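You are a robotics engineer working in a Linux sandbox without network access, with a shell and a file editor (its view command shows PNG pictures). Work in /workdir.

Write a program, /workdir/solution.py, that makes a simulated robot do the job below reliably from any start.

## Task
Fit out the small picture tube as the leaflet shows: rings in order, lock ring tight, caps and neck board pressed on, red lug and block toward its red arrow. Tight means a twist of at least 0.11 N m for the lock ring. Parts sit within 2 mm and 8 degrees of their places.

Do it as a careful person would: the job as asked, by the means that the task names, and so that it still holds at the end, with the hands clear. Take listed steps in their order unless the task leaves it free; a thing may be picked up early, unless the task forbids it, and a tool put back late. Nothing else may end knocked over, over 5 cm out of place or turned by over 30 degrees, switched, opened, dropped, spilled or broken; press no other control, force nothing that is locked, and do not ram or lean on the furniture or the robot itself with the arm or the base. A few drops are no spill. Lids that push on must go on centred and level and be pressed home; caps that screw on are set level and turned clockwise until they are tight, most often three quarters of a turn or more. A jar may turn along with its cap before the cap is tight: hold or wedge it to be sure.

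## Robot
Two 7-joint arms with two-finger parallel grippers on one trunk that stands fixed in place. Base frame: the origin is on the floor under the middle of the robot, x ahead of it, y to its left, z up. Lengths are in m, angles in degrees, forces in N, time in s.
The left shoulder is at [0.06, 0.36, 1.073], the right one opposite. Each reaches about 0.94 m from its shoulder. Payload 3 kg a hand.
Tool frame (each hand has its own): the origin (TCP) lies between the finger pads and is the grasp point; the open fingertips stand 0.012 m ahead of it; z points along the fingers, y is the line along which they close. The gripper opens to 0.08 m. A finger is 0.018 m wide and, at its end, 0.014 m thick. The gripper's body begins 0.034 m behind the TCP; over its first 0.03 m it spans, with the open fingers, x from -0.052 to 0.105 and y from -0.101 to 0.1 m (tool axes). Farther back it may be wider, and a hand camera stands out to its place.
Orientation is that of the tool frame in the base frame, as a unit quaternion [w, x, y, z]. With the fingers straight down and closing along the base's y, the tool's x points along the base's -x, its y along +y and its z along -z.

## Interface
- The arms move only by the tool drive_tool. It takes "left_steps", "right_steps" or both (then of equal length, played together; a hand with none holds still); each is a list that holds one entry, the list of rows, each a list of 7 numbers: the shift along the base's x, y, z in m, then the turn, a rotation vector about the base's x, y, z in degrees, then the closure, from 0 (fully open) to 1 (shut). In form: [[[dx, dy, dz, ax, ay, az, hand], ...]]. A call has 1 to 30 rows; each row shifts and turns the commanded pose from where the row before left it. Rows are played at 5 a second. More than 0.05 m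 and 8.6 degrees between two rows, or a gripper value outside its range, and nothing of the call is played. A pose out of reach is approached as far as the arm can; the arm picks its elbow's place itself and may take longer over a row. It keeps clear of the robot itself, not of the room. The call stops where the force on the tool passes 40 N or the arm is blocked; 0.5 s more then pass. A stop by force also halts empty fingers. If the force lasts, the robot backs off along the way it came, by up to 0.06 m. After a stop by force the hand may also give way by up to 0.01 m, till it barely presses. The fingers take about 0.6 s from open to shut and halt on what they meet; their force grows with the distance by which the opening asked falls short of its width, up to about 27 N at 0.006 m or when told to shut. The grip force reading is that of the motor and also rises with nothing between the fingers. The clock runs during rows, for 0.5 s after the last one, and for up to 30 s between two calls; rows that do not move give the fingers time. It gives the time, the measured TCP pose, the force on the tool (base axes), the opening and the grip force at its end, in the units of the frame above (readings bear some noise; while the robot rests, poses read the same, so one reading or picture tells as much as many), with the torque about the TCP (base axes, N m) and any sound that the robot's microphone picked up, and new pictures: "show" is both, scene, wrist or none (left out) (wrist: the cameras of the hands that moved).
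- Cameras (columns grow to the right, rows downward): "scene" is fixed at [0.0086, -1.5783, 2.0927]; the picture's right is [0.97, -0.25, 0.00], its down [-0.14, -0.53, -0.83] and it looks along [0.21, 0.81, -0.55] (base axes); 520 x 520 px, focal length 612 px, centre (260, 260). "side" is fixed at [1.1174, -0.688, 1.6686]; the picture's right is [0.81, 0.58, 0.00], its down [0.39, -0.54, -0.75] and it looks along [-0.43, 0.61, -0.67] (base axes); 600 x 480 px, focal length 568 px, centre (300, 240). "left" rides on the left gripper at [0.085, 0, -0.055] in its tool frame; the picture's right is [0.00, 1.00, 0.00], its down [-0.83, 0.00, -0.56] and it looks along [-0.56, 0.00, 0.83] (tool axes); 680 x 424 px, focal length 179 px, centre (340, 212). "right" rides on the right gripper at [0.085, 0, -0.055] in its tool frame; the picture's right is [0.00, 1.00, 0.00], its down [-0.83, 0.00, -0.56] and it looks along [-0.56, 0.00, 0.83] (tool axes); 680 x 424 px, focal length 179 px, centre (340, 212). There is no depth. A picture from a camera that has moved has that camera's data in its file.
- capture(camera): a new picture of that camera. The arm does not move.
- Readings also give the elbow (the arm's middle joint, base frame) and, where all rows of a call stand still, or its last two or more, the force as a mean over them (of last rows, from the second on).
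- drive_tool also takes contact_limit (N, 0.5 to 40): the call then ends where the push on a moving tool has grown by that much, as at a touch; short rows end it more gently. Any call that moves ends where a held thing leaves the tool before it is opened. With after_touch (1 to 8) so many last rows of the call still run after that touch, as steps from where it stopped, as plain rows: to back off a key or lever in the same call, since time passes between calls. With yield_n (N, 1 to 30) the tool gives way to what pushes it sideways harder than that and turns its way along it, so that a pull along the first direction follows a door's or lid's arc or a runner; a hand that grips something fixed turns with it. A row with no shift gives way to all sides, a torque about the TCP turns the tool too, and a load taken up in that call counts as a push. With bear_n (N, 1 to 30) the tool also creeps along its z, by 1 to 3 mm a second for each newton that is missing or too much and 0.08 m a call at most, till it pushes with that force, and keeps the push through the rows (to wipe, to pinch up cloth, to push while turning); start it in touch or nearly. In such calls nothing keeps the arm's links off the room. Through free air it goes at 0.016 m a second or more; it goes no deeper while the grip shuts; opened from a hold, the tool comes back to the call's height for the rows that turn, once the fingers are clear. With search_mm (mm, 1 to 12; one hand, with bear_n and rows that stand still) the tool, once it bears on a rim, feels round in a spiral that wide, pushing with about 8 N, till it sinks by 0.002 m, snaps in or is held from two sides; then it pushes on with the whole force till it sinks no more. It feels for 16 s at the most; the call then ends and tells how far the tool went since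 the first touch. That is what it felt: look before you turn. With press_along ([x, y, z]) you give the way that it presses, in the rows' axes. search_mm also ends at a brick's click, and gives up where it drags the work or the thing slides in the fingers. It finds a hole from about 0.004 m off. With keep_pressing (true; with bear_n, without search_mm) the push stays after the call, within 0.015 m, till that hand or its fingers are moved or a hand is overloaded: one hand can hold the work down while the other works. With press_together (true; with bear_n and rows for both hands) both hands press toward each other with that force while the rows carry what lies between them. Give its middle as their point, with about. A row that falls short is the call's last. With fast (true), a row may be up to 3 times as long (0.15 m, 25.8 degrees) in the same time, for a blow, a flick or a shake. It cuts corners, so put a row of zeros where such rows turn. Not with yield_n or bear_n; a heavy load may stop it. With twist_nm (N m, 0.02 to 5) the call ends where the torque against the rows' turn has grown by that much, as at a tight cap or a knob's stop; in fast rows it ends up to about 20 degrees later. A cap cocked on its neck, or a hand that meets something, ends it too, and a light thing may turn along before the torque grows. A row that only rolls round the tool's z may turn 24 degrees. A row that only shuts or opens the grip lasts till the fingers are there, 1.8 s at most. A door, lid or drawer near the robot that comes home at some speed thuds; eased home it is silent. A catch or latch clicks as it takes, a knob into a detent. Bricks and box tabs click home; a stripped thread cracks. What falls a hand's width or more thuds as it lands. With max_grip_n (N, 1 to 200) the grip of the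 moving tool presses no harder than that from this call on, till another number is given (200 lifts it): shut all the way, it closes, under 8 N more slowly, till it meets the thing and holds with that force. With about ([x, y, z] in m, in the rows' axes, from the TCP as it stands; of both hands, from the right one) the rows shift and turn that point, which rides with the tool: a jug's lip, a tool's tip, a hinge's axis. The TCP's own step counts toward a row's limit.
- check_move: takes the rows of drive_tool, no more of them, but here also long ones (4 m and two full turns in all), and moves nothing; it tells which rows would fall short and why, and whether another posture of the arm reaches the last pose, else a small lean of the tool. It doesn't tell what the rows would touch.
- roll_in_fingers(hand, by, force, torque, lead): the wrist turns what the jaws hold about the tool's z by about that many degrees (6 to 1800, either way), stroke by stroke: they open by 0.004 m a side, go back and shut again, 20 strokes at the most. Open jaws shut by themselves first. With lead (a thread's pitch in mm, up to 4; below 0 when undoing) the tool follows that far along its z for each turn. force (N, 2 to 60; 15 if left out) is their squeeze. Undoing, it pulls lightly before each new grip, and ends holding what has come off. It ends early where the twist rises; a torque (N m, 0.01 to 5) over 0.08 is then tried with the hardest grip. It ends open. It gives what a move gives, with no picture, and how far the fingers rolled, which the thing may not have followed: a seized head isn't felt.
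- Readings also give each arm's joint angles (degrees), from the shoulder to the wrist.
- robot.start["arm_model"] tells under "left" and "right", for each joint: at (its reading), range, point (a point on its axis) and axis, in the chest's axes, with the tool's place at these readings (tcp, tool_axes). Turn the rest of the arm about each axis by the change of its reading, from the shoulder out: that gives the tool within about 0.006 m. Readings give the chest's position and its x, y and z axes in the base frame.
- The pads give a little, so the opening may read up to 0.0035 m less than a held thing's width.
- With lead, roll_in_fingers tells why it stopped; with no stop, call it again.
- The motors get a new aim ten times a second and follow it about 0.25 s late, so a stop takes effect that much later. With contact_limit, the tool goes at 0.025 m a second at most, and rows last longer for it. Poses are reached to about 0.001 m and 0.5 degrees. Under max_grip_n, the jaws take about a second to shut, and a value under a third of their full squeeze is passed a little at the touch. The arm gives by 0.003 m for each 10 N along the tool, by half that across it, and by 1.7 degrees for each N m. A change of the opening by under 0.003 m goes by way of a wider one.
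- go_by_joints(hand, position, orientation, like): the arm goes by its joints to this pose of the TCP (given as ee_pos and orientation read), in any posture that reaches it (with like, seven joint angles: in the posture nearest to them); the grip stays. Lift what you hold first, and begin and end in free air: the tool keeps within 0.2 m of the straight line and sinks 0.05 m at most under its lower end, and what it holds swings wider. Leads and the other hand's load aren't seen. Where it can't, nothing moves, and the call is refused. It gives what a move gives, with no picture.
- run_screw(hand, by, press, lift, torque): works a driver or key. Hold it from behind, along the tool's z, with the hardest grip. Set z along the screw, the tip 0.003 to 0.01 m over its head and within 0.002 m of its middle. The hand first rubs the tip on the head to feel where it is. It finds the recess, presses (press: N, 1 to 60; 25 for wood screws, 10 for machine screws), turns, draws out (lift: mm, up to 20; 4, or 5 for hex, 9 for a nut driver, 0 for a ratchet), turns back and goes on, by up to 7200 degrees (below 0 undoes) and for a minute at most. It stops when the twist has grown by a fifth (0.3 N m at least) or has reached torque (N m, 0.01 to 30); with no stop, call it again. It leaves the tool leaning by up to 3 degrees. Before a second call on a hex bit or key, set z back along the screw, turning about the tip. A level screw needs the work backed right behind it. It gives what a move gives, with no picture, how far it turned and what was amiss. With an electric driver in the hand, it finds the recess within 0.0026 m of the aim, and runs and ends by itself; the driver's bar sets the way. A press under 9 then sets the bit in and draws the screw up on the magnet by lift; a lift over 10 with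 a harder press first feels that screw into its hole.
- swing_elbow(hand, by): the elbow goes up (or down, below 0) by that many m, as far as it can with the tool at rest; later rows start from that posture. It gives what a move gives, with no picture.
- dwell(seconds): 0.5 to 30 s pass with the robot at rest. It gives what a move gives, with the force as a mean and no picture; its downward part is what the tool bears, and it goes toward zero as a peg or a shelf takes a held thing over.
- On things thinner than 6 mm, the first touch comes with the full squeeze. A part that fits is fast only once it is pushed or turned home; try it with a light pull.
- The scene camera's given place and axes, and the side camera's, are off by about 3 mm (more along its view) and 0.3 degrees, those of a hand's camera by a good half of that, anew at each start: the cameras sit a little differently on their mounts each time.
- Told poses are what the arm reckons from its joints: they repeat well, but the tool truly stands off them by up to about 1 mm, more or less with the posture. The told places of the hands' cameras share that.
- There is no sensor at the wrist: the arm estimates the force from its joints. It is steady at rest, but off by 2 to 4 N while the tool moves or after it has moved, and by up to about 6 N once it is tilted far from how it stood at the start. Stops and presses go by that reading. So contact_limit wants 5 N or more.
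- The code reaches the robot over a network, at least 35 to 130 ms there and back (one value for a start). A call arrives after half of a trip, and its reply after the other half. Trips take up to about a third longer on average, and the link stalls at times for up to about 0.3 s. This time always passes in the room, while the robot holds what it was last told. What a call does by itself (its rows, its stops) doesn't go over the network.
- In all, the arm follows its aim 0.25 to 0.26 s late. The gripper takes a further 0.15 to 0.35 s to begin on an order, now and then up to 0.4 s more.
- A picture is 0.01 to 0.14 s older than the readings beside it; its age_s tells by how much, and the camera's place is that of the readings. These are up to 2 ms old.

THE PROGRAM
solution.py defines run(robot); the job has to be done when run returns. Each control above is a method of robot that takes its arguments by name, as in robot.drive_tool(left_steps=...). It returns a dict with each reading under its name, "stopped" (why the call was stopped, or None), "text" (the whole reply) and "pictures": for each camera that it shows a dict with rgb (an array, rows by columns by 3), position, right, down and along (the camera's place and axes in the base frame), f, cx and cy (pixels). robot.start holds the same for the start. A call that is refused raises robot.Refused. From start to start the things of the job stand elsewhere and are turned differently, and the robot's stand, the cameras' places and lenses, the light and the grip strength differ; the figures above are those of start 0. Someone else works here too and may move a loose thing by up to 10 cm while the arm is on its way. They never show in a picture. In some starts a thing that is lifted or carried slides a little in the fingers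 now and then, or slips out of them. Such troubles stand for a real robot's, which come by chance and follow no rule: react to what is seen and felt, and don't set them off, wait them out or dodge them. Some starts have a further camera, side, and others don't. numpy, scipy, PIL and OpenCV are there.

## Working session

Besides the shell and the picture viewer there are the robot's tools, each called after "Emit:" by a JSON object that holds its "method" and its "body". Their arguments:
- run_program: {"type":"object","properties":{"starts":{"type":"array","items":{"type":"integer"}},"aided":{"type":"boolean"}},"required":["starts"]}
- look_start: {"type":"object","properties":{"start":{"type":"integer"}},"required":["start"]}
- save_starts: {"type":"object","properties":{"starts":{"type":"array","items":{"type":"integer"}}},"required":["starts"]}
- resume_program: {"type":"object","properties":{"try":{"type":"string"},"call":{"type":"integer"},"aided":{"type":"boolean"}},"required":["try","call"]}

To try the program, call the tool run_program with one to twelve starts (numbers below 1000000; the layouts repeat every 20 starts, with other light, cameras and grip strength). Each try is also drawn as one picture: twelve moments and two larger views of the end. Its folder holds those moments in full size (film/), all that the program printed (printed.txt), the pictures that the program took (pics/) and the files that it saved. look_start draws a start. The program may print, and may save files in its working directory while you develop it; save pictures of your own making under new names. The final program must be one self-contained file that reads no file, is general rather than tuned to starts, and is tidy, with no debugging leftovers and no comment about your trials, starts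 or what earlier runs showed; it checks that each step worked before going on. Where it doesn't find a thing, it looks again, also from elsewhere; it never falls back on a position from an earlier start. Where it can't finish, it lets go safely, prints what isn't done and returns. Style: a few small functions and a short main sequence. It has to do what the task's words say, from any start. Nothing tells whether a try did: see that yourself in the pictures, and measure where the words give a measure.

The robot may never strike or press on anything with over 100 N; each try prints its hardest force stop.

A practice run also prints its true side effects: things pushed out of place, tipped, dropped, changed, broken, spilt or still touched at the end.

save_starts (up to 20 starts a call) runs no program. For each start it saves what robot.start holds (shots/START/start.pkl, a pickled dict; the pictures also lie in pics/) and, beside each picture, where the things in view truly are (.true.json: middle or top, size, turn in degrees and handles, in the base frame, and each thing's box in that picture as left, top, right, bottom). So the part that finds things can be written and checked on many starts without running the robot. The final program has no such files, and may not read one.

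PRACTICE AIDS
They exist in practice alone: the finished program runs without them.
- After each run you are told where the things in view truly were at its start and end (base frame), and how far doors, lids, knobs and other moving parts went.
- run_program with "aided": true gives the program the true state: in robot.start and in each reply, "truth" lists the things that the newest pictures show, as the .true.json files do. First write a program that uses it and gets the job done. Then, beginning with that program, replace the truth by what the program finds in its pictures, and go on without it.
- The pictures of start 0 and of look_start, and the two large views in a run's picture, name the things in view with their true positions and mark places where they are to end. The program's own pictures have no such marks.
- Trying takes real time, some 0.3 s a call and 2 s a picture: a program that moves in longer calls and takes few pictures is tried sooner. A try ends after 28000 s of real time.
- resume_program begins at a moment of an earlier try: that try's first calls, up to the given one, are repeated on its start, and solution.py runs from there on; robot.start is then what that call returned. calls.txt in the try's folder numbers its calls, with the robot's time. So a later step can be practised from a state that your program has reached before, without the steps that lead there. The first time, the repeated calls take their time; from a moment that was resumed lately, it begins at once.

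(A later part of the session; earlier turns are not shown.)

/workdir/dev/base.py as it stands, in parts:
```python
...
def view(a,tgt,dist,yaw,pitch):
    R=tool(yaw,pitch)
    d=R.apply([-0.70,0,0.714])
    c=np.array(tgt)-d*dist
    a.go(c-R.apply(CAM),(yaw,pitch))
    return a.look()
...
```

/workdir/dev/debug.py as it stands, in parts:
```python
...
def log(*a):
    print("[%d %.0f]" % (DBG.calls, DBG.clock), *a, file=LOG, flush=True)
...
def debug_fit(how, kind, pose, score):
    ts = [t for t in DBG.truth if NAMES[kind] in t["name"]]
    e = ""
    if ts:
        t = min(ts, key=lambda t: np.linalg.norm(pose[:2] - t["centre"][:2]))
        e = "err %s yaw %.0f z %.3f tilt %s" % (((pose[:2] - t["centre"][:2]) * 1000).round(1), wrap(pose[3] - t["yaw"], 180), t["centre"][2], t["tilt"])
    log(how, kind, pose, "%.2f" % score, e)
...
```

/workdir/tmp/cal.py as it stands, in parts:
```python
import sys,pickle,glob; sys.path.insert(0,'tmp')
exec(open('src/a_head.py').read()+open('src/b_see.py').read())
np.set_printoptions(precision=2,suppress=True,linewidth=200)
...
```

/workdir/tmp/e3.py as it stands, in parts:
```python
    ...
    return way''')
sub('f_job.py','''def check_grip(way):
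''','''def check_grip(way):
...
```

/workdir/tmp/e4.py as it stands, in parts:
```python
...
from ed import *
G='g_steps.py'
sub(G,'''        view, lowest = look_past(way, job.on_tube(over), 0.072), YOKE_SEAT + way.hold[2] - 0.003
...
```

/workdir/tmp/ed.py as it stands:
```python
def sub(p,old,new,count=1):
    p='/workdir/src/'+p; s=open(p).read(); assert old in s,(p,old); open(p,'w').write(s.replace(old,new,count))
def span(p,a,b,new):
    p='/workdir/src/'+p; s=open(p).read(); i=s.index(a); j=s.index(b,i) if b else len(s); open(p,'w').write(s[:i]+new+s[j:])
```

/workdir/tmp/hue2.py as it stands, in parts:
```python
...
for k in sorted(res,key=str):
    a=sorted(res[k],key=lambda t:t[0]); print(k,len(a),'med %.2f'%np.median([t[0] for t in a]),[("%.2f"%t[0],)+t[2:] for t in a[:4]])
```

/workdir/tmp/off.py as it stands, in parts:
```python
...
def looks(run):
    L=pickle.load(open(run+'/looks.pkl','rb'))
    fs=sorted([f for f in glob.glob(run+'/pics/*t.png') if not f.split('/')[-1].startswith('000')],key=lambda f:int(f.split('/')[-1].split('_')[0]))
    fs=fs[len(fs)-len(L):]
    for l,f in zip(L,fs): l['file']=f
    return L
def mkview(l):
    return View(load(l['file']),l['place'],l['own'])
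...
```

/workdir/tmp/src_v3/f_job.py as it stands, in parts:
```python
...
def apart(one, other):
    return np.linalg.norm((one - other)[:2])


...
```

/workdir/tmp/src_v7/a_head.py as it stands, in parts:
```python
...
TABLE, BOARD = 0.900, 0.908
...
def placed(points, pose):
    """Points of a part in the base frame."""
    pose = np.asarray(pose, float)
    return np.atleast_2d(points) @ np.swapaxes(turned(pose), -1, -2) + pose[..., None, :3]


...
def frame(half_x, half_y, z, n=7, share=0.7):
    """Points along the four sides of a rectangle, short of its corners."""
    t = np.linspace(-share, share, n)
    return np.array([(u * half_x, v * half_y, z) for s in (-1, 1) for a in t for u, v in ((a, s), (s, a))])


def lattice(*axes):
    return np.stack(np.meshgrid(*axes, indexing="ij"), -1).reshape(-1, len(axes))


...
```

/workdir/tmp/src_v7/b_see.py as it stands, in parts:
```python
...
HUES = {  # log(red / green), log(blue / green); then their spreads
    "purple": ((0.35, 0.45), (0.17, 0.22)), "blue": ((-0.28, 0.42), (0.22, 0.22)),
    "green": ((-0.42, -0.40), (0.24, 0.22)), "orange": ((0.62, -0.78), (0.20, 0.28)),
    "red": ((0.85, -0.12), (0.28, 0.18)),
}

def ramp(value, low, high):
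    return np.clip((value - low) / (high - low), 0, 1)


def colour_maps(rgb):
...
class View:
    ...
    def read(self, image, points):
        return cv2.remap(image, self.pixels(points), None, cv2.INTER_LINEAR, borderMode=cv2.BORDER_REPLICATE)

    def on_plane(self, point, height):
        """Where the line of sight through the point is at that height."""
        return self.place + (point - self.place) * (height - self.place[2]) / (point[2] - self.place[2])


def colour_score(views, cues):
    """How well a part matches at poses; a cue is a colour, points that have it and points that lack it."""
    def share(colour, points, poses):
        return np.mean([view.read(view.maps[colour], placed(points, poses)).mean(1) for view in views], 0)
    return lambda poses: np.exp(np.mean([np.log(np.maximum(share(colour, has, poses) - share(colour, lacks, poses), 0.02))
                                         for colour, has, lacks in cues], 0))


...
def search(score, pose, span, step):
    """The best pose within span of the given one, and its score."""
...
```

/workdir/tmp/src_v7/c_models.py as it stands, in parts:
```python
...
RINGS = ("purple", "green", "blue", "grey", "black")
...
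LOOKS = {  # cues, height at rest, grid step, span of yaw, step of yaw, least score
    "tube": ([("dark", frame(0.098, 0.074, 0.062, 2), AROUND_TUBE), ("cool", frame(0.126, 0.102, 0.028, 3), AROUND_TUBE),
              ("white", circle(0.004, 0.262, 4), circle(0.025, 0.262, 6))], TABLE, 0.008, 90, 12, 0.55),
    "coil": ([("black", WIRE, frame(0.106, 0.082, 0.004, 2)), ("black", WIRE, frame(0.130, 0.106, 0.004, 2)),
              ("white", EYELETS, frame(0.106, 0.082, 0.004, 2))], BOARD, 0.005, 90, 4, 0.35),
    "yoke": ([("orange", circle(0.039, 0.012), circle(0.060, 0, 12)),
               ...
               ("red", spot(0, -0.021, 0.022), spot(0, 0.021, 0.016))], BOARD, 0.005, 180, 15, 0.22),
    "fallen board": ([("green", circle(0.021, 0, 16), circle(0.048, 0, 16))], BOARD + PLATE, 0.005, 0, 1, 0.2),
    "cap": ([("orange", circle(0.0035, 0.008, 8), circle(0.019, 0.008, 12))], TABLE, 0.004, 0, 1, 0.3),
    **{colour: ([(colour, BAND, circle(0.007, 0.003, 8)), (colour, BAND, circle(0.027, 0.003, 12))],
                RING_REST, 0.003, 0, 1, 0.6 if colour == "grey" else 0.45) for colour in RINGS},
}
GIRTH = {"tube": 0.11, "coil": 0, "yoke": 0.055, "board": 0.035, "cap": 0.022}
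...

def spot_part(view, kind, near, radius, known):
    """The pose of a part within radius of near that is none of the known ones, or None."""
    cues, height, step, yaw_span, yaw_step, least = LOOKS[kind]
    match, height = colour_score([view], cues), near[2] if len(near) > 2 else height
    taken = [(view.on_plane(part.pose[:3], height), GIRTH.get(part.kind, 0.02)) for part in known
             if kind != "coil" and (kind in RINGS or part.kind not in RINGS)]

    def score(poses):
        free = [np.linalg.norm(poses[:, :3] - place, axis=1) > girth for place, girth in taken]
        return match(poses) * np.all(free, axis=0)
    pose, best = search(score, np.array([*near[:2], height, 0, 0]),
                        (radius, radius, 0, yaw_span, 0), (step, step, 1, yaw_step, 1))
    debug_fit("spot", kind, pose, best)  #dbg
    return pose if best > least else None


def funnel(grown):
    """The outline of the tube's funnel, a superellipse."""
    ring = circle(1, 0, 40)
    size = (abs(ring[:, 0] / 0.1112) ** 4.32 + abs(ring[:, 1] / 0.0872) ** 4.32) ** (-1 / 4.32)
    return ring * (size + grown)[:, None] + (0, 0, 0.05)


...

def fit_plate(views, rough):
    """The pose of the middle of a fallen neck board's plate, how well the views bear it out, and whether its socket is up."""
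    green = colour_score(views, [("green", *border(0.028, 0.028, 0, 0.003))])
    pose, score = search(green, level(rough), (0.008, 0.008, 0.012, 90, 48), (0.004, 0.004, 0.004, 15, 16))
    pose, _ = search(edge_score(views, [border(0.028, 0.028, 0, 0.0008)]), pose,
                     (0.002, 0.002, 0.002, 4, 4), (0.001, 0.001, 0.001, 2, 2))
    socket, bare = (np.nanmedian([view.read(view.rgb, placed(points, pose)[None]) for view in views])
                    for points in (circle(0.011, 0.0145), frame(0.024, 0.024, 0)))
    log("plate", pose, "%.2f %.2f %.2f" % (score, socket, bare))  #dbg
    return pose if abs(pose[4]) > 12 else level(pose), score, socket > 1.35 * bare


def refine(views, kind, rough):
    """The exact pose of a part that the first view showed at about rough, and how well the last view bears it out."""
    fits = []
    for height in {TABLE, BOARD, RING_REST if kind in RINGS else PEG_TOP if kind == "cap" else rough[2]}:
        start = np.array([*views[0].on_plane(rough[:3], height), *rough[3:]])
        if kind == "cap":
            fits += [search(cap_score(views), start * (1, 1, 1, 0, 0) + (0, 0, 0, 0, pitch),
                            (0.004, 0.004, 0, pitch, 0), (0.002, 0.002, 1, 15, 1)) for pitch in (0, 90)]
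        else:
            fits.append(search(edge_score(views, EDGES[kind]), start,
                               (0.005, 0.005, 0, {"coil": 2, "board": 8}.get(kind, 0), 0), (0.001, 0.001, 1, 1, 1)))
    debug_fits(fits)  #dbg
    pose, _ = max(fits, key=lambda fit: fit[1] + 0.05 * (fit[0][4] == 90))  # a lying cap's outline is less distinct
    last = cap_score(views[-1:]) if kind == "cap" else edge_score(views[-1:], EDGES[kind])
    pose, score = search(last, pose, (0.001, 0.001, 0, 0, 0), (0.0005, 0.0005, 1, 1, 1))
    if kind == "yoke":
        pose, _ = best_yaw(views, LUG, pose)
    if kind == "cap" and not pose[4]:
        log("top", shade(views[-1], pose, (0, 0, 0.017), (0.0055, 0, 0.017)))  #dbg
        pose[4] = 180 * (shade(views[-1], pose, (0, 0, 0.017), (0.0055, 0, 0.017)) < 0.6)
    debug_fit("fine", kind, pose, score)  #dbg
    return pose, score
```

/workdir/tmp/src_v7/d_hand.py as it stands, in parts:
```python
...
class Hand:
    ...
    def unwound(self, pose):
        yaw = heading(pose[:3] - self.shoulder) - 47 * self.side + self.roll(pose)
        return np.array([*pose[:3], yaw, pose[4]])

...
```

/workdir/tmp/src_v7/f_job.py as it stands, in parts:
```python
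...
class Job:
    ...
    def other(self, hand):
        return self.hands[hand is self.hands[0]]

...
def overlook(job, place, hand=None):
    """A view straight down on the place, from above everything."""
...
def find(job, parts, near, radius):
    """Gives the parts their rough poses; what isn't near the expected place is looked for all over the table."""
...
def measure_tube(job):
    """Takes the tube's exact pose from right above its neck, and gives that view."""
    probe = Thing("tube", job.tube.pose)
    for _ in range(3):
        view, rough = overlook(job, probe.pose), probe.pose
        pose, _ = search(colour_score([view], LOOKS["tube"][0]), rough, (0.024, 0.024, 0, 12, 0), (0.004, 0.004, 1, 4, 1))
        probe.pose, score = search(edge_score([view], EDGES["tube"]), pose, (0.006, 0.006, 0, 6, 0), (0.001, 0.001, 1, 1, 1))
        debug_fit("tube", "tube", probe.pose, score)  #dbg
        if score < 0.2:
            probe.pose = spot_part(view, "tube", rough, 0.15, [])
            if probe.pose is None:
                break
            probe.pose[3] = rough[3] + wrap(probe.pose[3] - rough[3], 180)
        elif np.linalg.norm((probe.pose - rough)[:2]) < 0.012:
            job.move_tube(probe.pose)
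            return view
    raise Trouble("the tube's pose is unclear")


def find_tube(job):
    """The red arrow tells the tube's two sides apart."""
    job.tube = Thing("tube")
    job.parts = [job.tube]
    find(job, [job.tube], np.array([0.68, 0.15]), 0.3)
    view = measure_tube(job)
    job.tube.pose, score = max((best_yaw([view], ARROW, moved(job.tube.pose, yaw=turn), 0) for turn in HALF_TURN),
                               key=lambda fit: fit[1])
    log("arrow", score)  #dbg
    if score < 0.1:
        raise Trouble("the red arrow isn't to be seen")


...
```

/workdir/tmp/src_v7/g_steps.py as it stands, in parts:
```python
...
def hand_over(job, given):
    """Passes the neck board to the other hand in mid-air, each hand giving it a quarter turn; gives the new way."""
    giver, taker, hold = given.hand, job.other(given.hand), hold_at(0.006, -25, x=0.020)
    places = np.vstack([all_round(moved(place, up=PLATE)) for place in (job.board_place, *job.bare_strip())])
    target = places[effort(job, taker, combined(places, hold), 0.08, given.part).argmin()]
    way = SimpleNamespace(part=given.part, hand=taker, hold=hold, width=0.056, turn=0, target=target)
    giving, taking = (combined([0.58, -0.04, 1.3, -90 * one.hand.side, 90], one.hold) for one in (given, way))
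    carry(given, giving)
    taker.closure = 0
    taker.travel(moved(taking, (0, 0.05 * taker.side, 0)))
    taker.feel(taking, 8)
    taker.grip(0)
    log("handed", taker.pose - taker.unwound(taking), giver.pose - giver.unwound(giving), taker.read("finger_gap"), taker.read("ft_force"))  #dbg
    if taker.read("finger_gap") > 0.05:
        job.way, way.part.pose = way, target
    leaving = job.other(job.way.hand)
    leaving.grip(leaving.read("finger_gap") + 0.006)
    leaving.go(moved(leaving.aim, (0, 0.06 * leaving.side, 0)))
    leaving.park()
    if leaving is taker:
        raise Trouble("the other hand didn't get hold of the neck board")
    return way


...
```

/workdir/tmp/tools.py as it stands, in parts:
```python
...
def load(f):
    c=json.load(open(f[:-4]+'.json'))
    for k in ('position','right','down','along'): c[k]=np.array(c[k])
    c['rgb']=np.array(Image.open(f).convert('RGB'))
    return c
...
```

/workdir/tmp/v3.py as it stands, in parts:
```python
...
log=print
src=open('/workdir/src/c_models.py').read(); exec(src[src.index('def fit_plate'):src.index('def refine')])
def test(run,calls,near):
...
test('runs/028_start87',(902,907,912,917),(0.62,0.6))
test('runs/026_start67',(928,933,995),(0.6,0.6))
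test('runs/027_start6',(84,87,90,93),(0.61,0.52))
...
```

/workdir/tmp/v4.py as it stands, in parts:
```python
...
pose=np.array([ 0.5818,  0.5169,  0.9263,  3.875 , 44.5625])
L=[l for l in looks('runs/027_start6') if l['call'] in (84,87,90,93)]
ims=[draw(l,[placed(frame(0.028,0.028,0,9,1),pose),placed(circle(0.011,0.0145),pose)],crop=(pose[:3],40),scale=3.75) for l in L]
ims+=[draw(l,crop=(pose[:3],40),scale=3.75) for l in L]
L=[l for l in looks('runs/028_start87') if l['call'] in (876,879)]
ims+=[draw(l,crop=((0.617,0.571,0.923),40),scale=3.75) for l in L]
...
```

```bash
cd /workdir && cat > tmp/hue3.py <<'EOF'
exec(open('/workdir/tmp/off.py').read())
import re
items=[]
for run in sorted(glob.glob('runs/02[68]_start*')+glob.glob('runs/032_start*')):
    L={l['call']:l for l in looks(run)}
    n=0
    for line in open(run+'/log.txt'):
        m=re.match(r'\[(\d+) \d+\] spot (board) \[([^\]]*)\] ([\d.]+)',line)
        if not m or int(m[1]) not in L: continue
        if run[5:] in ('026_start67','028_start87') and int(m[1])>850: continue
        items.append((run[5:],int(m[1]),L[int(m[1])],np.array(m[3].split(),float),float(m[4])))
out=[]
for run,c,l,pose,score in items:
    if score<0.22: continue
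    v=mkview(l)
    rgb=cv2.GaussianBlur(np.float32(load(l['file'])['rgb']),(0,0),0.7)
    h=np.log(np.median(v.read(rgb,placed(frame(0.024,0.024,0.016,3,1),pose)[None])[0],0)+7)
    out.append((l['place'][2]>1.25,score,h[0]-h[1],h[2]-h[1]))
a=np.array(out)
for far in (0,1):
    b=a[a[:,0]==far]; print(far,len(b),'score',np.sort(b[:,1])[:8],np.median(b[:,1]),'hue',b[:,2:].mean(0),b[:,2:].std(0),b[:,2:].min(0),b[:,2:].max(0))
from collections import Counter
print(Counter(r for r,c,l,p,s in items if s<0.22))
for r in ('026_start49','028_start89','032_start103','032_start105'):
    print(r,[(c,p[:2].round(2).tolist(),s) for rr,c,l,p,s in items if rr==r][:14])
EOF
time python3 tmp/hue3.py
```

```text
0 34 score [0.46 0.47 0.52 0.55 0.56 0.57 0.6  0.61] 0.665 hue [-0.2092 -0.2776] [0.092 0.057] [-0.391  -0.4081] [-0.0259 -0.1662]
1 37 score [0.3  0.3  0.33 0.34 0.34 0.39 0.42 0.42] 0.49 hue [-0.1622 -0.2772] [0.0545 0.0455] [-0.2498 -0.3752] [-0.0518 -0.1754]
Counter({'026_start49': 3, '028_start89': 3})
026_start49 [(35, [0.6, 0.22], 0.08), (40, [0.61, 0.6], 0.06), (45, [0.62, 0.56], 0.05), (50, [0.58, 0.15], 0.5), (696, [0.59, 0.15], 0.78), (702, [0.58, 0.15], 0.71)]
028_start89 [(35, [0.6, 0.22], 0.08), (40, [0.61, 0.57], 0.06), (45, [0.61, 0.57], 0.05), (50, [0.58, 0.15], 0.46), (689, [0.59, 0.15], 0.78), (695, [0.58, 0.15], 0.63)]
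032_start103 [(28, [0.68, 0.55], 0.58), (669, [0.67, 0.55], 0.68), (677, [0.69, 0.64], 0.59), (682, [0.69, 0.65], 0.69)]
032_start105 [(30, [0.72, 0.5], 0.58)]
real	0m5.064s
user	0m5.178s
sys	0m0.088s
```

```bash
cd /workdir && cat > tmp/hue4.py <<'EOF'
exec(open('/workdir/tmp/off.py').read())
import re
C={'old':((-0.42,-0.40),(0.24,0.22)),'a':((-0.26,-0.31),(0.18,0.16)),'b':((-0.30,-0.33),(0.21,0.18)),'c':((-0.22,-0.30),(0.16,0.14))}
res={}
for run in sorted(glob.glob('runs/02[68]_start*')+glob.glob('runs/032_start*')):
    L={l['call']:l for l in looks(run)}
    for line in open(run+'/log.txt'):
        m=re.match(r'\[(\d+) \d+\] spot (board) \[([^\]]*)\] ([\d.]+)',line)
        if not m or int(m[1]) not in L: continue
        c,pose,score=int(m[1]),np.array(m[3].split(),float),float(m[4])
        if run[5:] in ('026_start67','028_start87') and c>850: continue
        l=L[c]; far=l['place'][2]>1.25
        for name,h in C.items():
            HUES['green']=h; v=mkview(l); f=colour_score([v],LOOKS['board'][0])
            if score>0.22: res.setdefault(('true',far,name),[]).append((f(pose[None])[0],run[5:],c))
            if far and c<60:
                g=np.r_[l['place'][:2],0,0,0]+lattice(np.arange(-.3,.35,.006),np.arange(-.3,.3,.006),[BOARD],np.arange(0,360,45),[0])
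                if score>0.22: g=g[np.linalg.norm(g[:,:2]-pose[:2],axis=1)>0.06]
                s=np.concatenate([f(p) for p in np.array_split(g,30)])
                res.setdefault(('false',far,name),[]).append((-s.max(),run[5:],c,g[s.argmax(),:2].round(2)))
for k in sorted(res,key=str):
    a=sorted(res[k],key=lambda t:t[0]); print(k,len(a),'med %.2f'%np.median([t[0] for t in a]),[("%.2f"%t[0],)+t[1:] for t in a[:5]])
log=print
src=open('/workdir/src/c_models.py').read(); exec(src[src.index('def fit_plate'):src.index('def refine')].replace('log(','(lambda *a:0)('))
def test(run,calls,near):
    L=[l for l in looks(run) if l['call'] in calls]; V=[mkview(l) for l in L]
    cues,h,step,_,_,least=LOOKS['fallen board']
    print([round(float(search(colour_score([v],cues),np.array([*near,h,0,0]),(0.15,0.15,0,0,0),(step,step,1,1,1))[1]),2) for v in V],end=' ')
    r=spot_part(V[0],'fallen board',np.array(near),0.1,[])
    print(fit_plate(V,r))
for name,h in C.items():
    HUES['green']=h; print(name)
    test('runs/028_start87',(902,907,912,917),(0.62,0.6))
    test('runs/026_start67',(928,933,995),(0.6,0.6))
    test('runs/027_start6',(84,87,90,93),(0.61,0.52))
EOF
time python3 tmp/hue4.py
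```

```text
('false', np.True_, 'a') 41 med -0.07 [('-0.12', '028_start89', 40, array([0.6 , 0.87])), ('-0.12', '032_start95', 29, array([0.66, 0.44])), ('-0.12', '028_start80', 29, array([0.7 , 0.41])), ('-0.12', '028_start95', 29, array([0.66, 0.43])), ('-0.11', '026_start49', 40, array([0.61, 0.87]))]
('false', np.True_, 'b') 41 med -0.07 [('-0.12', '028_start89', 40, array([0.6 , 0.87])), ('-0.11', '026_start49', 40, array([0.61, 0.87])), ('-0.11', '032_start95', 29, array([0.66, 0.44])), ('-0.11', '028_start95', 29, array([0.66, 0.43])), ('-0.10', '028_start80', 29, array([0.7 , 0.41]))]
('false', np.True_, 'c') 41 med -0.08 [('-0.13', '028_start80', 29, array([0.7 , 0.41])), ('-0.12', '032_start95', 29, array([0.66, 0.44])), ('-0.12', '028_start89', 40, array([0.6 , 0.87])), ('-0.12', '028_start95', 29, array([0.66, 0.43])), ('-0.11', '028_start97', 30, array([0.65, 0.52]))]
('false', np.True_, 'old') 41 med -0.06 [('-0.10', '028_start89', 50, array([0.63, 0.04])), ('-0.10', '028_start89', 40, array([0.61, 0.88])), ('-0.09', '026_start49', 50, array([ 0.7 , -0.13])), ('-0.09', '026_start49', 40, array([0.61, 0.87])), ('-0.09', '028_start95', 29, array([0.66, 0.43]))]
('true', np.False_, 'a') 34 med 0.69 [('0.51', '026_start49', 696), ('0.54', '028_start80', 672), ('0.56', '028_start99', 676), ('0.57', '028_start89', 695), ('0.58', '026_start73', 967)]
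('true', np.False_, 'b') 34 med 0.71 [('0.54', '028_start80', 672), ('0.55', '028_start99', 676), ('0.59', '026_start73', 967), ('0.62', '028_start89', 695), ('0.62', '032_start107', 898)]
('true', np.False_, 'c') 34 med 0.63 [('0.36', '026_start49', 696), ('0.45', '028_start89', 689), ('0.49', '028_start89', 695), ('0.50', '028_start80', 672), ('0.51', '026_start73', 967)]
('true', np.False_, 'old') 34 med 0.66 [('0.46', '028_start80', 672), ('0.47', '028_start99', 676), ('0.52', '026_start73', 967), ('0.55', '026_start61', 733), ('0.56', '032_start106', 675)]
('true', np.True_, 'a') 37 med 0.65 [('0.42', '026_start67', 30), ('0.46', '028_start84', 30), ('0.47', '032_start107', 30), ('0.47', '028_start99', 29), ('0.50', '026_start73', 30)]
('true', np.True_, 'b') 37 med 0.62 [('0.41', '026_start67', 30), ('0.42', '028_start84', 30), ('0.43', '028_start99', 29), ('0.44', '032_start107', 30), ('0.46', '026_start73', 30)]
('true', np.True_, 'c') 37 med 0.68 [('0.40', '026_start67', 30), ('0.47', '032_start107', 30), ('0.51', '028_start84', 30), ('0.52', '028_start99', 29), ('0.52', '026_start73', 30)]
('true', np.True_, 'old') 37 med 0.49 [('0.30', '028_start84', 30), ('0.30', '028_start99', 29), ('0.33', '026_start67', 30), ('0.34', '026_start73', 30), ('0.34', '032_start107', 30)]
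old
[0.86, 0.76, 0.8, 0.71] (array([  0.6503,   0.6886,   0.9229, -86.2812,  -0.    ]), np.float32(0.6902503), np.True_)
[0.52, 0.4, 0.62] (array([  0.6242,   0.647 ,   0.9239, -82.0938,   0.    ]), np.float32(0.49475658), np.True_)
[0.45, 0.54, 0.33, 0.36] (array([ 0.5818,  0.5169,  0.9263,  3.875 , 44.5625]), np.float32(0.40880695), np.False_)
a
[0.72, 0.77, 0.79, 0.84] (array([  0.6503,   0.6886,   0.9229, -86.2812,  -0.    ]), np.float32(0.738164), np.True_)
[0.45, 0.4, 0.39] (array([  0.6238,   0.6466,   0.9248, -82.375 ,   0.    ]), np.float32(0.49818033), np.True_)
[0.51, 0.42, 0.28, 0.34] (array([ 0.5819,  0.5169,  0.9263,  3.8438, 44.625 ]), np.float32(0.40640897), np.False_)
b
[0.79, 0.77, 0.82, 0.82] (array([  0.6503,   0.6886,   0.9227, -86.5312,   0.    ]), np.float32(0.7442311), np.True_)
[0.51, 0.42, 0.47] (array([  0.6241,   0.6468,   0.9242, -82.0625,   0.    ]), np.float32(0.51830417), np.True_)
[0.51, 0.47, 0.34, 0.36] (array([ 0.5818,  0.5169,  0.9264,  3.8438, 44.8125]), np.float32(0.41728175), np.False_)
c
[0.6, 0.7, 0.68, 0.78] (array([  0.6503,   0.6888,   0.9231, -87.    ,   0.    ]), np.float32(0.6616115), np.True_)
[0.34, 0.31, 0.3] (array([ 0.6238,  0.646 ,  0.9253,  8.5938, -0.    ]), np.float32(0.4302964), np.True_)
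[0.49, 0.36, 0.26, 0.31] (array([ 0.5819,  0.517 ,  0.9266,  3.8125, 44.5   ]), np.float32(0.38204494), np.False_)
real	0m59.769s
user	0m59.766s
sys	0m0.308s
```

```bash
cd /workdir && cp -r src tmp/src_v7b && grep -h 'tube tube' runs/02[68]_start*/log.txt runs/032_start*/log.txt | grep -oE '\] 0\.[0-9]+' | sort | uniq -c | head -14
python3 - <<'EOF'
import sys; sys.path.insert(0,'/workdir/tmp')
from ed import *
span('b_see.py','    "purple": ((0.35','}\n\n\ndef ramp','''    "purple": ((0.32, 0.46), (0.17, 0.24)), "blue": ((-0.25, 0.42), (0.23, 0.24)),
    "green": ((-0.45, -0.47), (0.26, 0.24)), "dull green": ((-0.30, -0.33), (0.21, 0.18)),
    "orange": ((0.62, -0.78), (0.20, 0.28)), "red": ((0.85, -0.12), (0.28, 0.18)),
''')
EOF
sed -n 1,14p src/b_see.py; cat tmp/ed.py; grep -n '"green"' src/*.py
```

```text
      1 ] 0.09
      1 ] 0.10
      1 ] 0.18
      2 ] 0.21
      2 ] 0.22
      1 ] 0.31
      2 ] 0.32
      3 ] 0.34
      8 ] 0.35
      6 ] 0.36
     11 ] 0.37
      9 ] 0.38
     15 ] 0.39
     24 ] 0.40


# ---------------------------------------------------------------- seeing

HUES = {  # log(red / green), log(blue / green); then their spreads
    "purple": ((0.32, 0.46), (0.17, 0.24)), "blue": ((-0.25, 0.42), (0.23, 0.24)),
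    "green": ((-0.45, -0.47), (0.26, 0.24)), "dull green": ((-0.30, -0.33), (0.21, 0.18)),
    "orange": ((0.62, -0.78), (0.20, 0.28)), "red": ((0.85, -0.12), (0.28, 0.18)),
}


def ramp(value, low, high):
    return np.clip((value - low) / (high - low), 0, 1)

def sub(p,old,new,count=1):
    p='/workdir/src/'+p; s=open(p).read(); assert old in s,(p,old); open(p,'w').write(s.replace(old,new,count))
def span(p,a,b,new):
    p='/workdir/src/'+p; s=open(p).read(); i=s.index(a); j=s.index(b,i) if b else len(s); open(p,'w').write(s[:i]+new+s[j:])
src/a_head.py:23:RING_ORDER = ["purple", "purple", "grey", "green", "green", "grey", "blue", "blue", "black"]
src/b_see.py:7:    "green": ((-0.45, -0.47), (0.26, 0.24)), "dull green": ((-0.30, -0.33), (0.21, 0.18)),
src/c_models.py:7:RINGS = ("purple", "green", "blue", "grey", "black")
src/c_models.py:21:    "board": ([("green", frame(0.024, 0.024, 0.016, 3, 1), frame(0.036, 0.036, 0.016, 3)),
src/c_models.py:22:               ("green", frame(0.024, 0.024, 0.016, 3, 1), lattice((-0.01, 0, 0.01), [0], [0.029])),
src/c_models.py:24:    "fallen board": ([("green", circle(0.021, 0, 16), circle(0.048, 0, 16))], BOARD + PLATE, 0.005, 0, 1, 0.2),
src/c_models.py:131:    green = colour_score(views, [("green", *border(0.028, 0.028, 0, 0.003))])
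```

```bash
cd /workdir && for k in black grey cap yoke coil; do echo "$k: $(grep -h "spot $k" runs/02[68]_start*/log.txt runs/032_start*/log.txt | grep -oE '\] 0\.[0-9]+' | cut -c3- | sort | head -24 | tr '\n' ' ')"; done
for k in black grey cap yoke coil board purple green blue; do echo "fine $k: $(grep -h "fine $k" runs/02[68]_start*/log.txt runs/032_start*/log.txt | grep -oE '\] -?0\.[0-9]+' | cut -c3- | sort | head -12 | tr '\n' ' ')"; done
python3 - <<'EOF'
import sys; sys.path.insert(0,'/workdir/tmp')
from ed import *
sub('c_models.py','''"board": ([("green", frame(0.024, 0.024, 0.016, 3, 1), frame(0.036, 0.036, 0.016, 3)),
               ("green", frame''','''"board": ([("dull green", frame(0.024, 0.024, 0.016, 3, 1), frame(0.036, 0.036, 0.016, 3)),
               ("dull green", frame''')
sub('c_models.py','"fallen board": ([("green",','"fallen board": ([("dull green",')
sub('c_models.py','colour_score(views, [("green", *border','colour_score(views, [("dull green", *border')
sub('c_models.py','0.6 if colour == "grey" else 0.45)','{"grey": 0.6, "black": 0.45}.get(colour, 0.35))')
span('c_models.py','def spot_part','def funnel','''def best_spot(view, kind, near, radius, known):
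    """The likeliest pose of a part within radius of near that is none of the known ones, and its score."""
    cues, height, step, yaw_span, yaw_step, _ = LOOKS[kind]
    match, height = colour_score([view], cues), near[2] if len(near) > 2 else height
    taken = [(view.on_plane(part.pose[:3], height), GIRTH.get(part.kind, 0.02)) for part in known
             if kind != "coil" and (kind in RINGS or part.kind not in RINGS)]

    def score(poses):
        free = [np.linalg.norm(poses[:, :3] - place, axis=1) > girth for place, girth in taken]
        return match(poses) * np.all(free, axis=0)
    return search(score, np.array([*near[:2], height, 0, 0]), (radius, radius, 0, yaw_span, 0), (step, step, 1, yaw_step, 1))


def spot_part(view, kind, near, radius, known):
    """The likeliest pose if it matches well enough, or None."""
    pose, score = best_spot(view, kind, near, radius, known)
    debug_fit("spot", kind, pose, score)  #dbg
    return pose if score > LOOKS[kind][-1] else None


''')
sub('f_job.py','if score < 0.2:\n            probe','if score < 0.26:\n            probe')
sub('f_job.py','''    """The red arrow tells the tube's two sides apart."""''','''    """Takes the better match of a near and a far view; the red arrow tells the tube's two sides apart."""''')
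sub('f_job.py','''    find(job, [job.tube], np.array([0.68, 0.15]), 0.3)
''','''    guesses = [best_spot(overlook(job, place), "tube", place + (0.05, 0), 0.2, []) for place in lattice((0.52, 0.68), [0.2])]
    log("guesses", guesses)  #dbg
    find(job, [job.tube], max(guesses, key=lambda fit: fit[1])[0], 0.1)
''')
sub('g_steps.py','giver, taker, hold = given.hand, job.other(given.hand), hold_at','taker, hold = job.other(given.hand), hold_at')
sub('g_steps.py','giver.pose - giver.unwound(giving)','given.hand.pose - given.hand.unwound(giving)')
EOF
./mk.sh && python3 tmp/lint.py; cat src/d_hand.py
```

```text
black: 0.66 0.66 0.67 0.67 0.67 0.68 0.69 0.70 0.72 0.75 0.76 0.77 0.78 0.78 0.78 0.78 0.78 0.79 0.79 0.79 0.80 0.80 0.81 0.81 
grey: 0.93 0.94 0.94 0.94 0.94 0.94 0.95 0.95 0.95 0.95 0.95 0.95 0.95 0.96 0.96 0.96 0.96 0.96 0.96 0.96 0.96 0.96 0.96 0.97 
cap: 0.02 0.02 0.02 0.02 0.02 0.02 0.08 0.10 0.11 0.12 0.18 0.22 0.34 0.36 0.38 0.39 0.40 0.40 0.41 0.42 0.43 0.44 0.44 0.44 
yoke: 0.59 0.59 0.60 0.61 0.61 0.61 0.62 0.63 0.64 0.64 0.64 0.65 0.65 0.65 0.65 0.65 0.66 0.66 0.66 0.66 0.67 0.67 0.67 0.67 
coil: 0.41 0.43 0.47 0.48 0.49 0.53 0.54 0.59 0.59 0.60 0.60 0.60 0.61 0.61 0.61 0.61 0.61 0.61 0.61 0.62 0.62 0.62 0.62 0.62 
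fine black: 0.39 0.40 0.40 0.40 0.40 0.41 0.42 0.42 0.42 0.42 0.42 0.43 
fine grey: 0.33 0.35 0.35 0.35 0.35 0.36 0.37 0.38 0.39 0.39 0.40 0.40 
fine cap: 0.00 0.00 0.00 0.00 0.00 0.00 0.37 0.38 0.38 0.44 0.47 0.49 
fine yoke: 0.58 0.59 0.59 0.60 0.62 0.62 0.63 0.63 0.64 0.64 0.64 0.64 
fine coil: 0.22 0.23 0.25 0.25 0.26 0.27 0.28 0.28 0.29 0.29 0.29 0.29 
fine board: 0.03 0.29 0.31 0.32 0.34 0.34 0.34 0.37 0.37 0.37 0.37 0.37 
fine purple: 0.30 0.30 0.31 0.31 0.32 0.32 0.32 0.35 0.35 0.35 0.36 0.36 
fine green: 0.27 0.27 0.27 0.28 0.28 0.29 0.29 0.31 0.32 0.32 0.34 0.34 
fine blue: 0.35 0.35 0.35 0.36 0.37 0.38 0.38 0.38 0.40 0.41 0.41 0.41 
1516 solution.py
undefined []
unused ['run', '__init__', '_']
long []


# ---------------------------------------------------------------- the hands

DOWN = Rotation.from_euler("y", 180, degrees=True)
CAMERA, TOWARD_FINGERS = (0.085, 0, -0.055), (-0.72, 0, -0.72)
HAND_BODY = np.vstack([  # balls: x, y, z, radius
    lattice((-0.012, 0.012), np.linspace(-0.09, 0.09, 9), (-0.045, -0.07, -0.095), [0.011]),
    lattice([-0.042], (-0.008, 0.008), (-0.053, -0.08), [0.011]),
    lattice((0.075, 0.105), (-0.015, 0.015), (-0.053, -0.075), [0.012]),
    lattice([0], [0], np.linspace(-0.26, -0.11, 6), [0.05]),
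    lattice((-0.018, 0.018), (0.05, 0.07), [-0.125], [0.022]), (0, -0.08, -0.11, 0.02)])


def hand_balls(gap):
    """Balls that fill the left hand, in the tool frame, with the fingers gap apart; the right is its mirror image."""
    profile = ((0.003, 0.009), (0.011, 0.009), (0.003, -0.006), (0.015, -0.008), (0.024, -0.028))
    fingers = [(x, side * (gap / 2 + y), z, 0.003) for x in (-0.006, 0.006) for side in (-1, 1) for y, z in profile]
    return np.vstack([fingers, HAND_BODY])


def in_view(gap):
    """Corners of the two fingers and of the palm, which hide a part of the hand's pictures."""
    y = gap / 2
    finger = np.vstack([lattice((-0.009, 0.009), (y, y + 0.016), (-0.005, 0.012)),
                        lattice((-0.008, 0.012), (y + 0.006, y + 0.031), [-0.035])])
    return [finger, finger * (1, -1, 1), lattice((-0.02, 0.02), (-0.11, 0.11), (-0.0346, -0.06))]


def between(start, end, stride=0.04, turn=7.5):
    """Poses from just after start to end, no further apart than one row may go."""
    change = end - start
    count = int(max(np.linalg.norm(change[:3]) / stride, np.linalg.norm(change[3:]) / turn)) + 1
    return np.linspace(start, end, count + 1)[1:]


def rotation_at(pose):
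    return Rotation.from_matrix(turned(pose)) * DOWN


class Hand:
    """One arm with its gripper and its camera."""

    def __init__(self, robot, name):
        self.robot, self.name, self.side = robot, name, 1 if name == "left" else -1
        self.shoulder = robot.start["chest position"] + np.array([0.06, 0.36 * self.side, 0])
        self.reply, self.closure = robot.start, 0.0
        self.aim, self.aim_rotation = self.pose, self.rotation
        self.camera = self.calibrate(robot.start["pictures"][name])

    def read(self, what):
        return np.array(self.reply[f"{self.name}_{what}"])

    @property
    def rotation(self):
        return Rotation.from_quat(np.roll(self.read("orientation"), -1))

    @property
    def pose(self):
        yaw, dip, _ = (self.rotation * DOWN).as_euler("ZYX", degrees=True)
        return self.unwound(np.array([*self.read("ee_pos"), yaw, -dip]))

    def at(self, points):
        return self.read("ee_pos") + self.rotation.apply(points)

    def calibrate(self, picture):
        """Where the camera sits on the tool, going by where it shows the rims of the finger pads."""
        view = View(picture, self.at(CAMERA))
        y = self.read("finger_gap") / 2 + 0.0091
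        seam = np.vstack([lattice([0.009], [y], np.linspace(-0.0023, 0.0107, 8)),
                          lattice(np.linspace(-0.007, 0.007, 8), [y], [-0.0043])])
        pad, finger = (self.at(np.vstack([side, side * (1, -1, 1)])) for side in (seam - (0, 0.0006, 0), seam + (0, 0.0006, 0)))
        grey = view.rgb.mean(2)
        shift, _ = search(lambda d: (view.read(grey, finger - d[:, None]) - view.read(grey, pad - d[:, None])).mean(1),
                          np.zeros(3), [0.007] * 3, [0.0008] * 3)
        return CAMERA + self.rotation.inv().apply(shift)

    def call(self, control, **arguments):
        try:
            self.reply = getattr(self.robot, control)(**arguments)
        except self.robot.Refused as refusal:
            raise Trouble(f"the robot refused: {refusal}")
        debug_reply(self, control, arguments)  #dbg

    def look(self):
        self.call("dwell", seconds=0.5)
        reply = self.robot.capture(camera=self.name)
        debug_look(self, reply)  #dbg
        return View(reply["pictures"][self.name], self.at(self.camera), map(self.at, in_view(self.read("finger_gap"))))

    def force(self):
        self.call("dwell", seconds=1.5)
        return self.read("ft_force")

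    def forearm(self, poses, slope=0.0, swivel=0.0):
        """Points in the wrist and the forearm at poses. The forearm slopes down from the elbow and bulges to the right."""
        along = -turned(poses)[..., 2]
        flange = poses[..., :3] - 0.207 * along
        forward = unit(flange - self.shoulder)
        forward = unit(forward + swivel * np.cross((0, 0, 1), forward) - np.multiply.outer(slope, (0, 0, 1)))
        right = unit(np.cross(along, forward))
        wrist = flange - 0.088 * np.cross(right, along)
        return np.stack([wrist, wrist + 0.075 * right, wrist + 0.06 * right - 0.1 * forward, wrist - 0.2 * forward], -2)

    def stretch(self, poses):
        return np.linalg.norm(self.forearm(poses)[..., 0, :] - self.shoulder, axis=-1)

    def roll(self, poses):
        """How far the last joint is from the middle of its range at poses."""
        return wrap(poses[..., 3] - heading(poses[..., :3] - self.shoulder) + 47 * self.side)

    def unwound(self, pose):
        yaw = heading(pose[:3] - self.shoulder) - 47 * self.side + self.roll(pose)
        return np.array([*pose[:3], yaw, pose[4]])

    def strain(self, poses):
        """A cost of poses that passes 1 at the ends of the arm's range."""
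        stretch = self.stretch(poses)
        excess = [(stretch - 0.64) / 0.08, (stretch - 0.69) / 0.012, (0.38 - stretch) / 0.08, (abs(self.roll(poses)) - 115) / 30]
        return (np.maximum(excess, 0) ** 4).sum(0) + 0.1 * stretch

    def in_reach(self, poses):
        """The poses, drawn toward the shoulder as far as need be."""
        inward = (self.shoulder - poses[:, :3]) @ np.eye(3, 5) * (1, 1, 0, 0, 0)
        for _ in range(5):
            poses = poses + 1.3 * inward * np.maximum(self.stretch(poses) - 0.705, 0)[:, None]
        return poses

    def drive(self, poses, **options):
        """Plays the poses as rows, and tells whether the hand was stopped."""
        for first in range(0, len(poses), 30):
            chunk = np.array([self.aim, *poses[first:first + 30]])
            rotations = Rotation.concatenate([self.aim_rotation, rotation_at(chunk[1:])])
            turns = (rotations[1:] * rotations[:-1].inv()).as_rotvec(degrees=True)
            rows = np.c_[np.diff(chunk[:, :3], axis=0), turns, np.full(len(turns), self.closure)]
            self.call("drive_tool", **{self.name + "_steps": [rows.tolist()]}, **options)
            stopped, text = self.reply["stopped"], self.reply["text"]
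            self.aim, self.aim_rotation = self.unwound(chunk[-1]), rotations[-1]
            short = "out of reach" in text and np.any(abs(self.pose - self.aim) > (0.003, 0.003, 0.003, 3, 3))
            if stopped or short or "bear_n" in options:
                self.aim, self.aim_rotation = self.pose, self.rotation
            leant = "leant on" in text and "snap" not in text and chunk[-1, 2] < chunk[0, 2] - 0.002
            for happened, what in ((stopped and "left the tool" in stopped, "it slipped out of the fingers"),
                                   (leant, "the arm came down on something"), (short, "a pose was out of reach")):
                if happened:
                    raise Trouble(what)
            if stopped:
                return True
        return False

    def go(self, *poses):
        """Moves through the poses in free air."""
        corners = [self.aim, *map(self.unwound, poses)]
        if self.drive(self.in_reach(np.vstack([between(*leg) for leg in zip(corners, corners[1:])]))):
            raise Trouble("the hand met something")

    def settle(self, pose):
        """Moves to the pose and takes out what is left of the error."""
        self.go(pose)
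        goal = self.unwound(pose)
        for _ in range(2):
            error = (goal - self.pose)[:3]
            if np.linalg.norm(error) > 0.0005:
                self.aim = moved(goal, -0.8 * error)
                self.drive([goal])

    def feel(self, pose, limit=6, stride=0.005):
        """Moves slowly to the pose, and tells whether it touched something first."""
        return self.drive(between(self.aim, self.unwound(pose), stride, 3), contact_limit=limit)

    def untwist(self):
        """Goes by the joints, where it can, out of a posture that rows don't undo: a wound-up shoulder, a straight elbow."""
        joints = self.read("joint angles")
        wound_up, straight = abs(joints[[0, 2]]).max() > 95, joints[3] < 33
        if wound_up or straight:
            pose = self.in_reach(moved(self.aim, up=0.05)[None])[0]
            if not straight:
                self.go(pose)
            with suppress(Trouble):
                self.call("go_by_joints", hand=self.name, position=pose[:3].tolist(), like=[0, 0, 0, *joints[3:].tolist()],
                          orientation=np.roll(rotation_at(pose).as_quat(), 1).tolist())
            self.aim, self.aim_rotation = self.pose, self.rotation

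    def travel(self, pose, hanging=0.0):
        """Moves up, across above the tube's neck, and down; a load hangs that far below the tool."""
        def high(end):
            balls = hand_balls(0)
            drop = end[2] - (on_tool(balls[:, :3], end)[:, 2] - balls[:, 3]).min()
            return np.array([*end[:2], max(end[2], NECK_TOP + 0.025 + max(drop, hanging)), *end[3:]])
        if self.read("joint angles")[3] < 33:
            self.untwist()
        self.go(high(self.aim))
        self.untwist()
        self.go(high(pose))
        self.untwist()
        self.go(pose)

    def grip(self, gap, force=200):
        """Sets the fingers gap apart; 0 shuts them."""
        self.closure = 1 - gap / 0.08
        self.drive([self.aim] * 2, max_grip_n=force)

    def holds(self):
        """Shuts the fingers, and tells whether there is something between them."""
        self.grip(0)
        return self.read("finger_gap") > 0.002

    def press(self, force):
        """Feels for the hole under the held part, pushes the part down it, and tells whether it snapped in."""
        self.drive([self.aim] * 10, bear_n=force, search_mm=4, press_along=[0, 0, -1])
        return "snap" in self.reply["text"]

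    def lower(self, height, slack=0.004):
        """Lowers the tool to the height, feeling for the way wherever the held part catches; tells whether it got there."""
        start = self.pose
        for _ in range(3):
            if self.pose[2] > height + slack:
                self.feel(np.r_[self.aim[:2], height, self.aim[3:]], 7)
            if self.pose[2] > height + slack:
                self.press(8)
            if apart(self.pose, start) > 0.01:
                return False
        return self.pose[2] <= height + slack

    def park(self):
        place = self.shoulder + (0.3, 0.15 * self.side, 0.18)
        if np.linalg.norm(self.aim[:3] - place) > 0.06:
            yaw = heading(place - self.shoulder) - 47 * self.side + np.clip(self.roll(self.aim), -100, 100)
            self.travel(np.array([*place, yaw, 0]))
```

```bash
cd /workdir && grep -H -E "spot cap .*\] 0\.([0-3][0-9])" runs/02[68]_start*/log.txt runs/032_start*/log.txt | sed 's/runs.//; s/.log.txt//; s/  */ /g' | cut -c1-110; echo; grep -H -E "fine cap .*\] -?0\.([0-4][0-9])" runs/02[68]_start*/log.txt runs/032_start*/log.txt | sed 's/runs.//; s/.log.txt//; s/  */ /g'| cut -c1-110; echo; grep -H -E "(fine|spot) coil .*\] 0\.([0-1][0-9]|2[0-6]|4[0-9])" runs/02[68]_start*/log.txt runs/032_start*/log.txt | sed 's/runs.//; s/.log.txt//; s/  */ /g'| cut -c1-110
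echo; for p in "pin " "in hand coil" "in hand yoke" "coil seated" "lug yoke" "arrow"; do echo "$p: $(grep -h "\] $p" runs/02[68]_start*/log.txt runs/032_start*/log.txt | awk '{print substr($NF,1,4)}' | sort | head -10 | tr '\n' ' ')"; done
grep -h "\] neck" runs/02[68]_start*/log.txt runs/032_start*/log.txt | sed -E 's/.*\] ([0-9.]+) tube.*\] ([0-9.]+) */\1 \2/' | awk '{print $1+$2}' | sort | head -8 | tr '\n' ' '
```

```text
026_start49:[22 33] spot cap [ 0.8832 -0.2928 0.9 0. 0. ] 0.11 
026_start64:[157 286] spot cap [ 0.5944 -0.2988 0.9 0. 0. ] 0.02 
026_start67:[109 186] spot cap [ 0.4007 -0.293 0.9 0. 0. ] 0.02 
026_start67:[114 190] spot cap [ 0.4007 -0.293 0.9 0. 0. ] 0.02 
026_start67:[119 194] spot cap [ 0.688 -0.0803 0.9 0. 0. ] 0.02 
026_start67:[127 205] spot cap [ 0.3443 -0.1058 0.9 0. 0. ] 0.02 
026_start73:[22 34] spot cap [ 0.4561 -0.1215 0.9 0. 0. ] 0.38 
026_start79:[21 30] spot cap [ 0.5871 -0.3514 0.9 0. 0. ] 0.12 
028_start89:[22 34] spot cap [ 0.5538 -0.2415 0.9 0. 0. ] 0.18 
028_start99:[21 32] spot cap [ 0.5883 -0.3516 0.9 0. 0. ] 0.36 
032_start103:[18 22] spot cap [ 0.9044 -0.2846 0.9 0. 0. ] 0.08 
032_start106:[22 32] spot cap [ 0.564 -0.2805 0.9 0. 0. ] 0.22 
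032_start107:[22 33] spot cap [ 0.7527 -0.0128 0.9 0. 0. ] 0.39 
032_start107:[114 204] spot cap [ 0.5565 -0.128 0.9 0. 0. ] 0.34 
032_start118:[22 31] spot cap [ 0.8755 -0.2952 0.9 0. 0. ] 0.10 
032_start96:[314 564] spot cap [ 0.7427 -0.3171 0.9 0. 0. ] 0.02 

026_start41:[101 185] fine cap [ 0.5962 -0.022 0.9 0. 0. ] 0.00 
026_start41:[190 346] fine cap [ 0.6263 -0.1577 0.9 0. 0. ] 0.38 
026_start41:[212 382] fine cap [ 0.6262 -0.1579 0.9 0. 0. ] 0.38 
026_start41:[236 429] fine cap [ 0.6259 -0.1579 0.9 0. 0. ] 0.37 
026_start49:[115 204] fine cap [ 0.5512 -0.2484 0.9 0. 0. ] 0.00 
026_start61:[169 309] fine cap [ 0.6254 -0.1601 0.9 5.625 90. ] 0.44 
026_start62:[121 209] fine cap [ 0.4165 -0.3506 0.9 0. 0. ] 0.00 
026_start73:[68 120] fine cap [ 0.4404 -0.2354 0.9 0. 0. ] 0.00 
026_start76:[205 373] fine cap [ 0.6601 -0.2831 0.908 -16.4062 90. ] 0.47 
028_start91:[65 109] fine cap [ 0.5302 -0.1508 0.9 0. 0. ] 0.00 
028_start93:[328 558] fine cap [ 0.5016 -0.2344 0.908 0. 180. ] 0.49 
028_start93:[336 570] fine cap [ 0.5024 -0.2343 0.908 0. 180. ] 0.49 
028_start93:[420 704] fine cap [ 0.5045 -0.234 0.908 0. 0. ] 0.49 
032_start87:[106 217] fine cap [ 0.5006 -0.1478 0.9 0. 0. ] 0.00 

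026_start73:[30 46] spot coil [ 0.5642 0.5246 0.908 -87. 0. ] 0.48 
026_start73:[38 60] fine coil [ 0.565 0.5246 0.908 -87.125 0. ] 0.25 
028_start84:[30 45] spot coil [ 0.6738 0.5725 0.908 87.125 0. ] 0.41 
028_start84:[33 52] spot coil [ 0.6727 0.5722 0.908 87.25 0. ] 0.49 
028_start84:[36 56] fine coil [ 0.673 0.572 0.908 87.2812 0. ] 0.22 
028_start87:[39 66] fine coil [ 0.6234 0.6308 0.908 83.9375 0. ] 0.26 
028_start97:[30 44] spot coil [ 0.6244 0.5202 0.908 -85. 0. ] 0.47 
028_start97:[38 58] fine coil [ 0.6243 0.5201 0.908 -85. 0. ] 0.25 
028_start99:[29 43] spot coil [ 0.6606 0.4513 0.908 -86.5 0. ] 0.43 
028_start99:[37 56] fine coil [ 0.6612 0.4508 0.908 -86.4062 0. ] 0.23 
032_start108:[38 55] fine coil [ 0.5821 0.4953 0.908 88.6875 0. ] 0.41 

pin : 0.26 0.27 0.28 0.29 0.29 0.29 0.30 0.30 0.30 0.30 
in hand coil: 0.15 0.18 0.19 0.19 0.20 0.20 0.20 0.21 0.22 0.22 
in hand yoke: 0.26 0.28 0.29 0.29 0.30 0.30 0.30 0.30 0.31 0.31 
coil seated: 0.11 0.11 0.11 0.13 0.16 0.16 0.16 0.16 0.17 0.17 
lug yoke: 0.65 0.68 0.68 0.68 0.72 0.73 0.73 0.73 0.75 0.75 
arrow: 0.01 0.01 0.62 0.63 0.66 0.66 0.69 0.70 0.71 0.71 
0.5 0.57 0.66 0.66 0.71 0.86 0.87 0.88 
```

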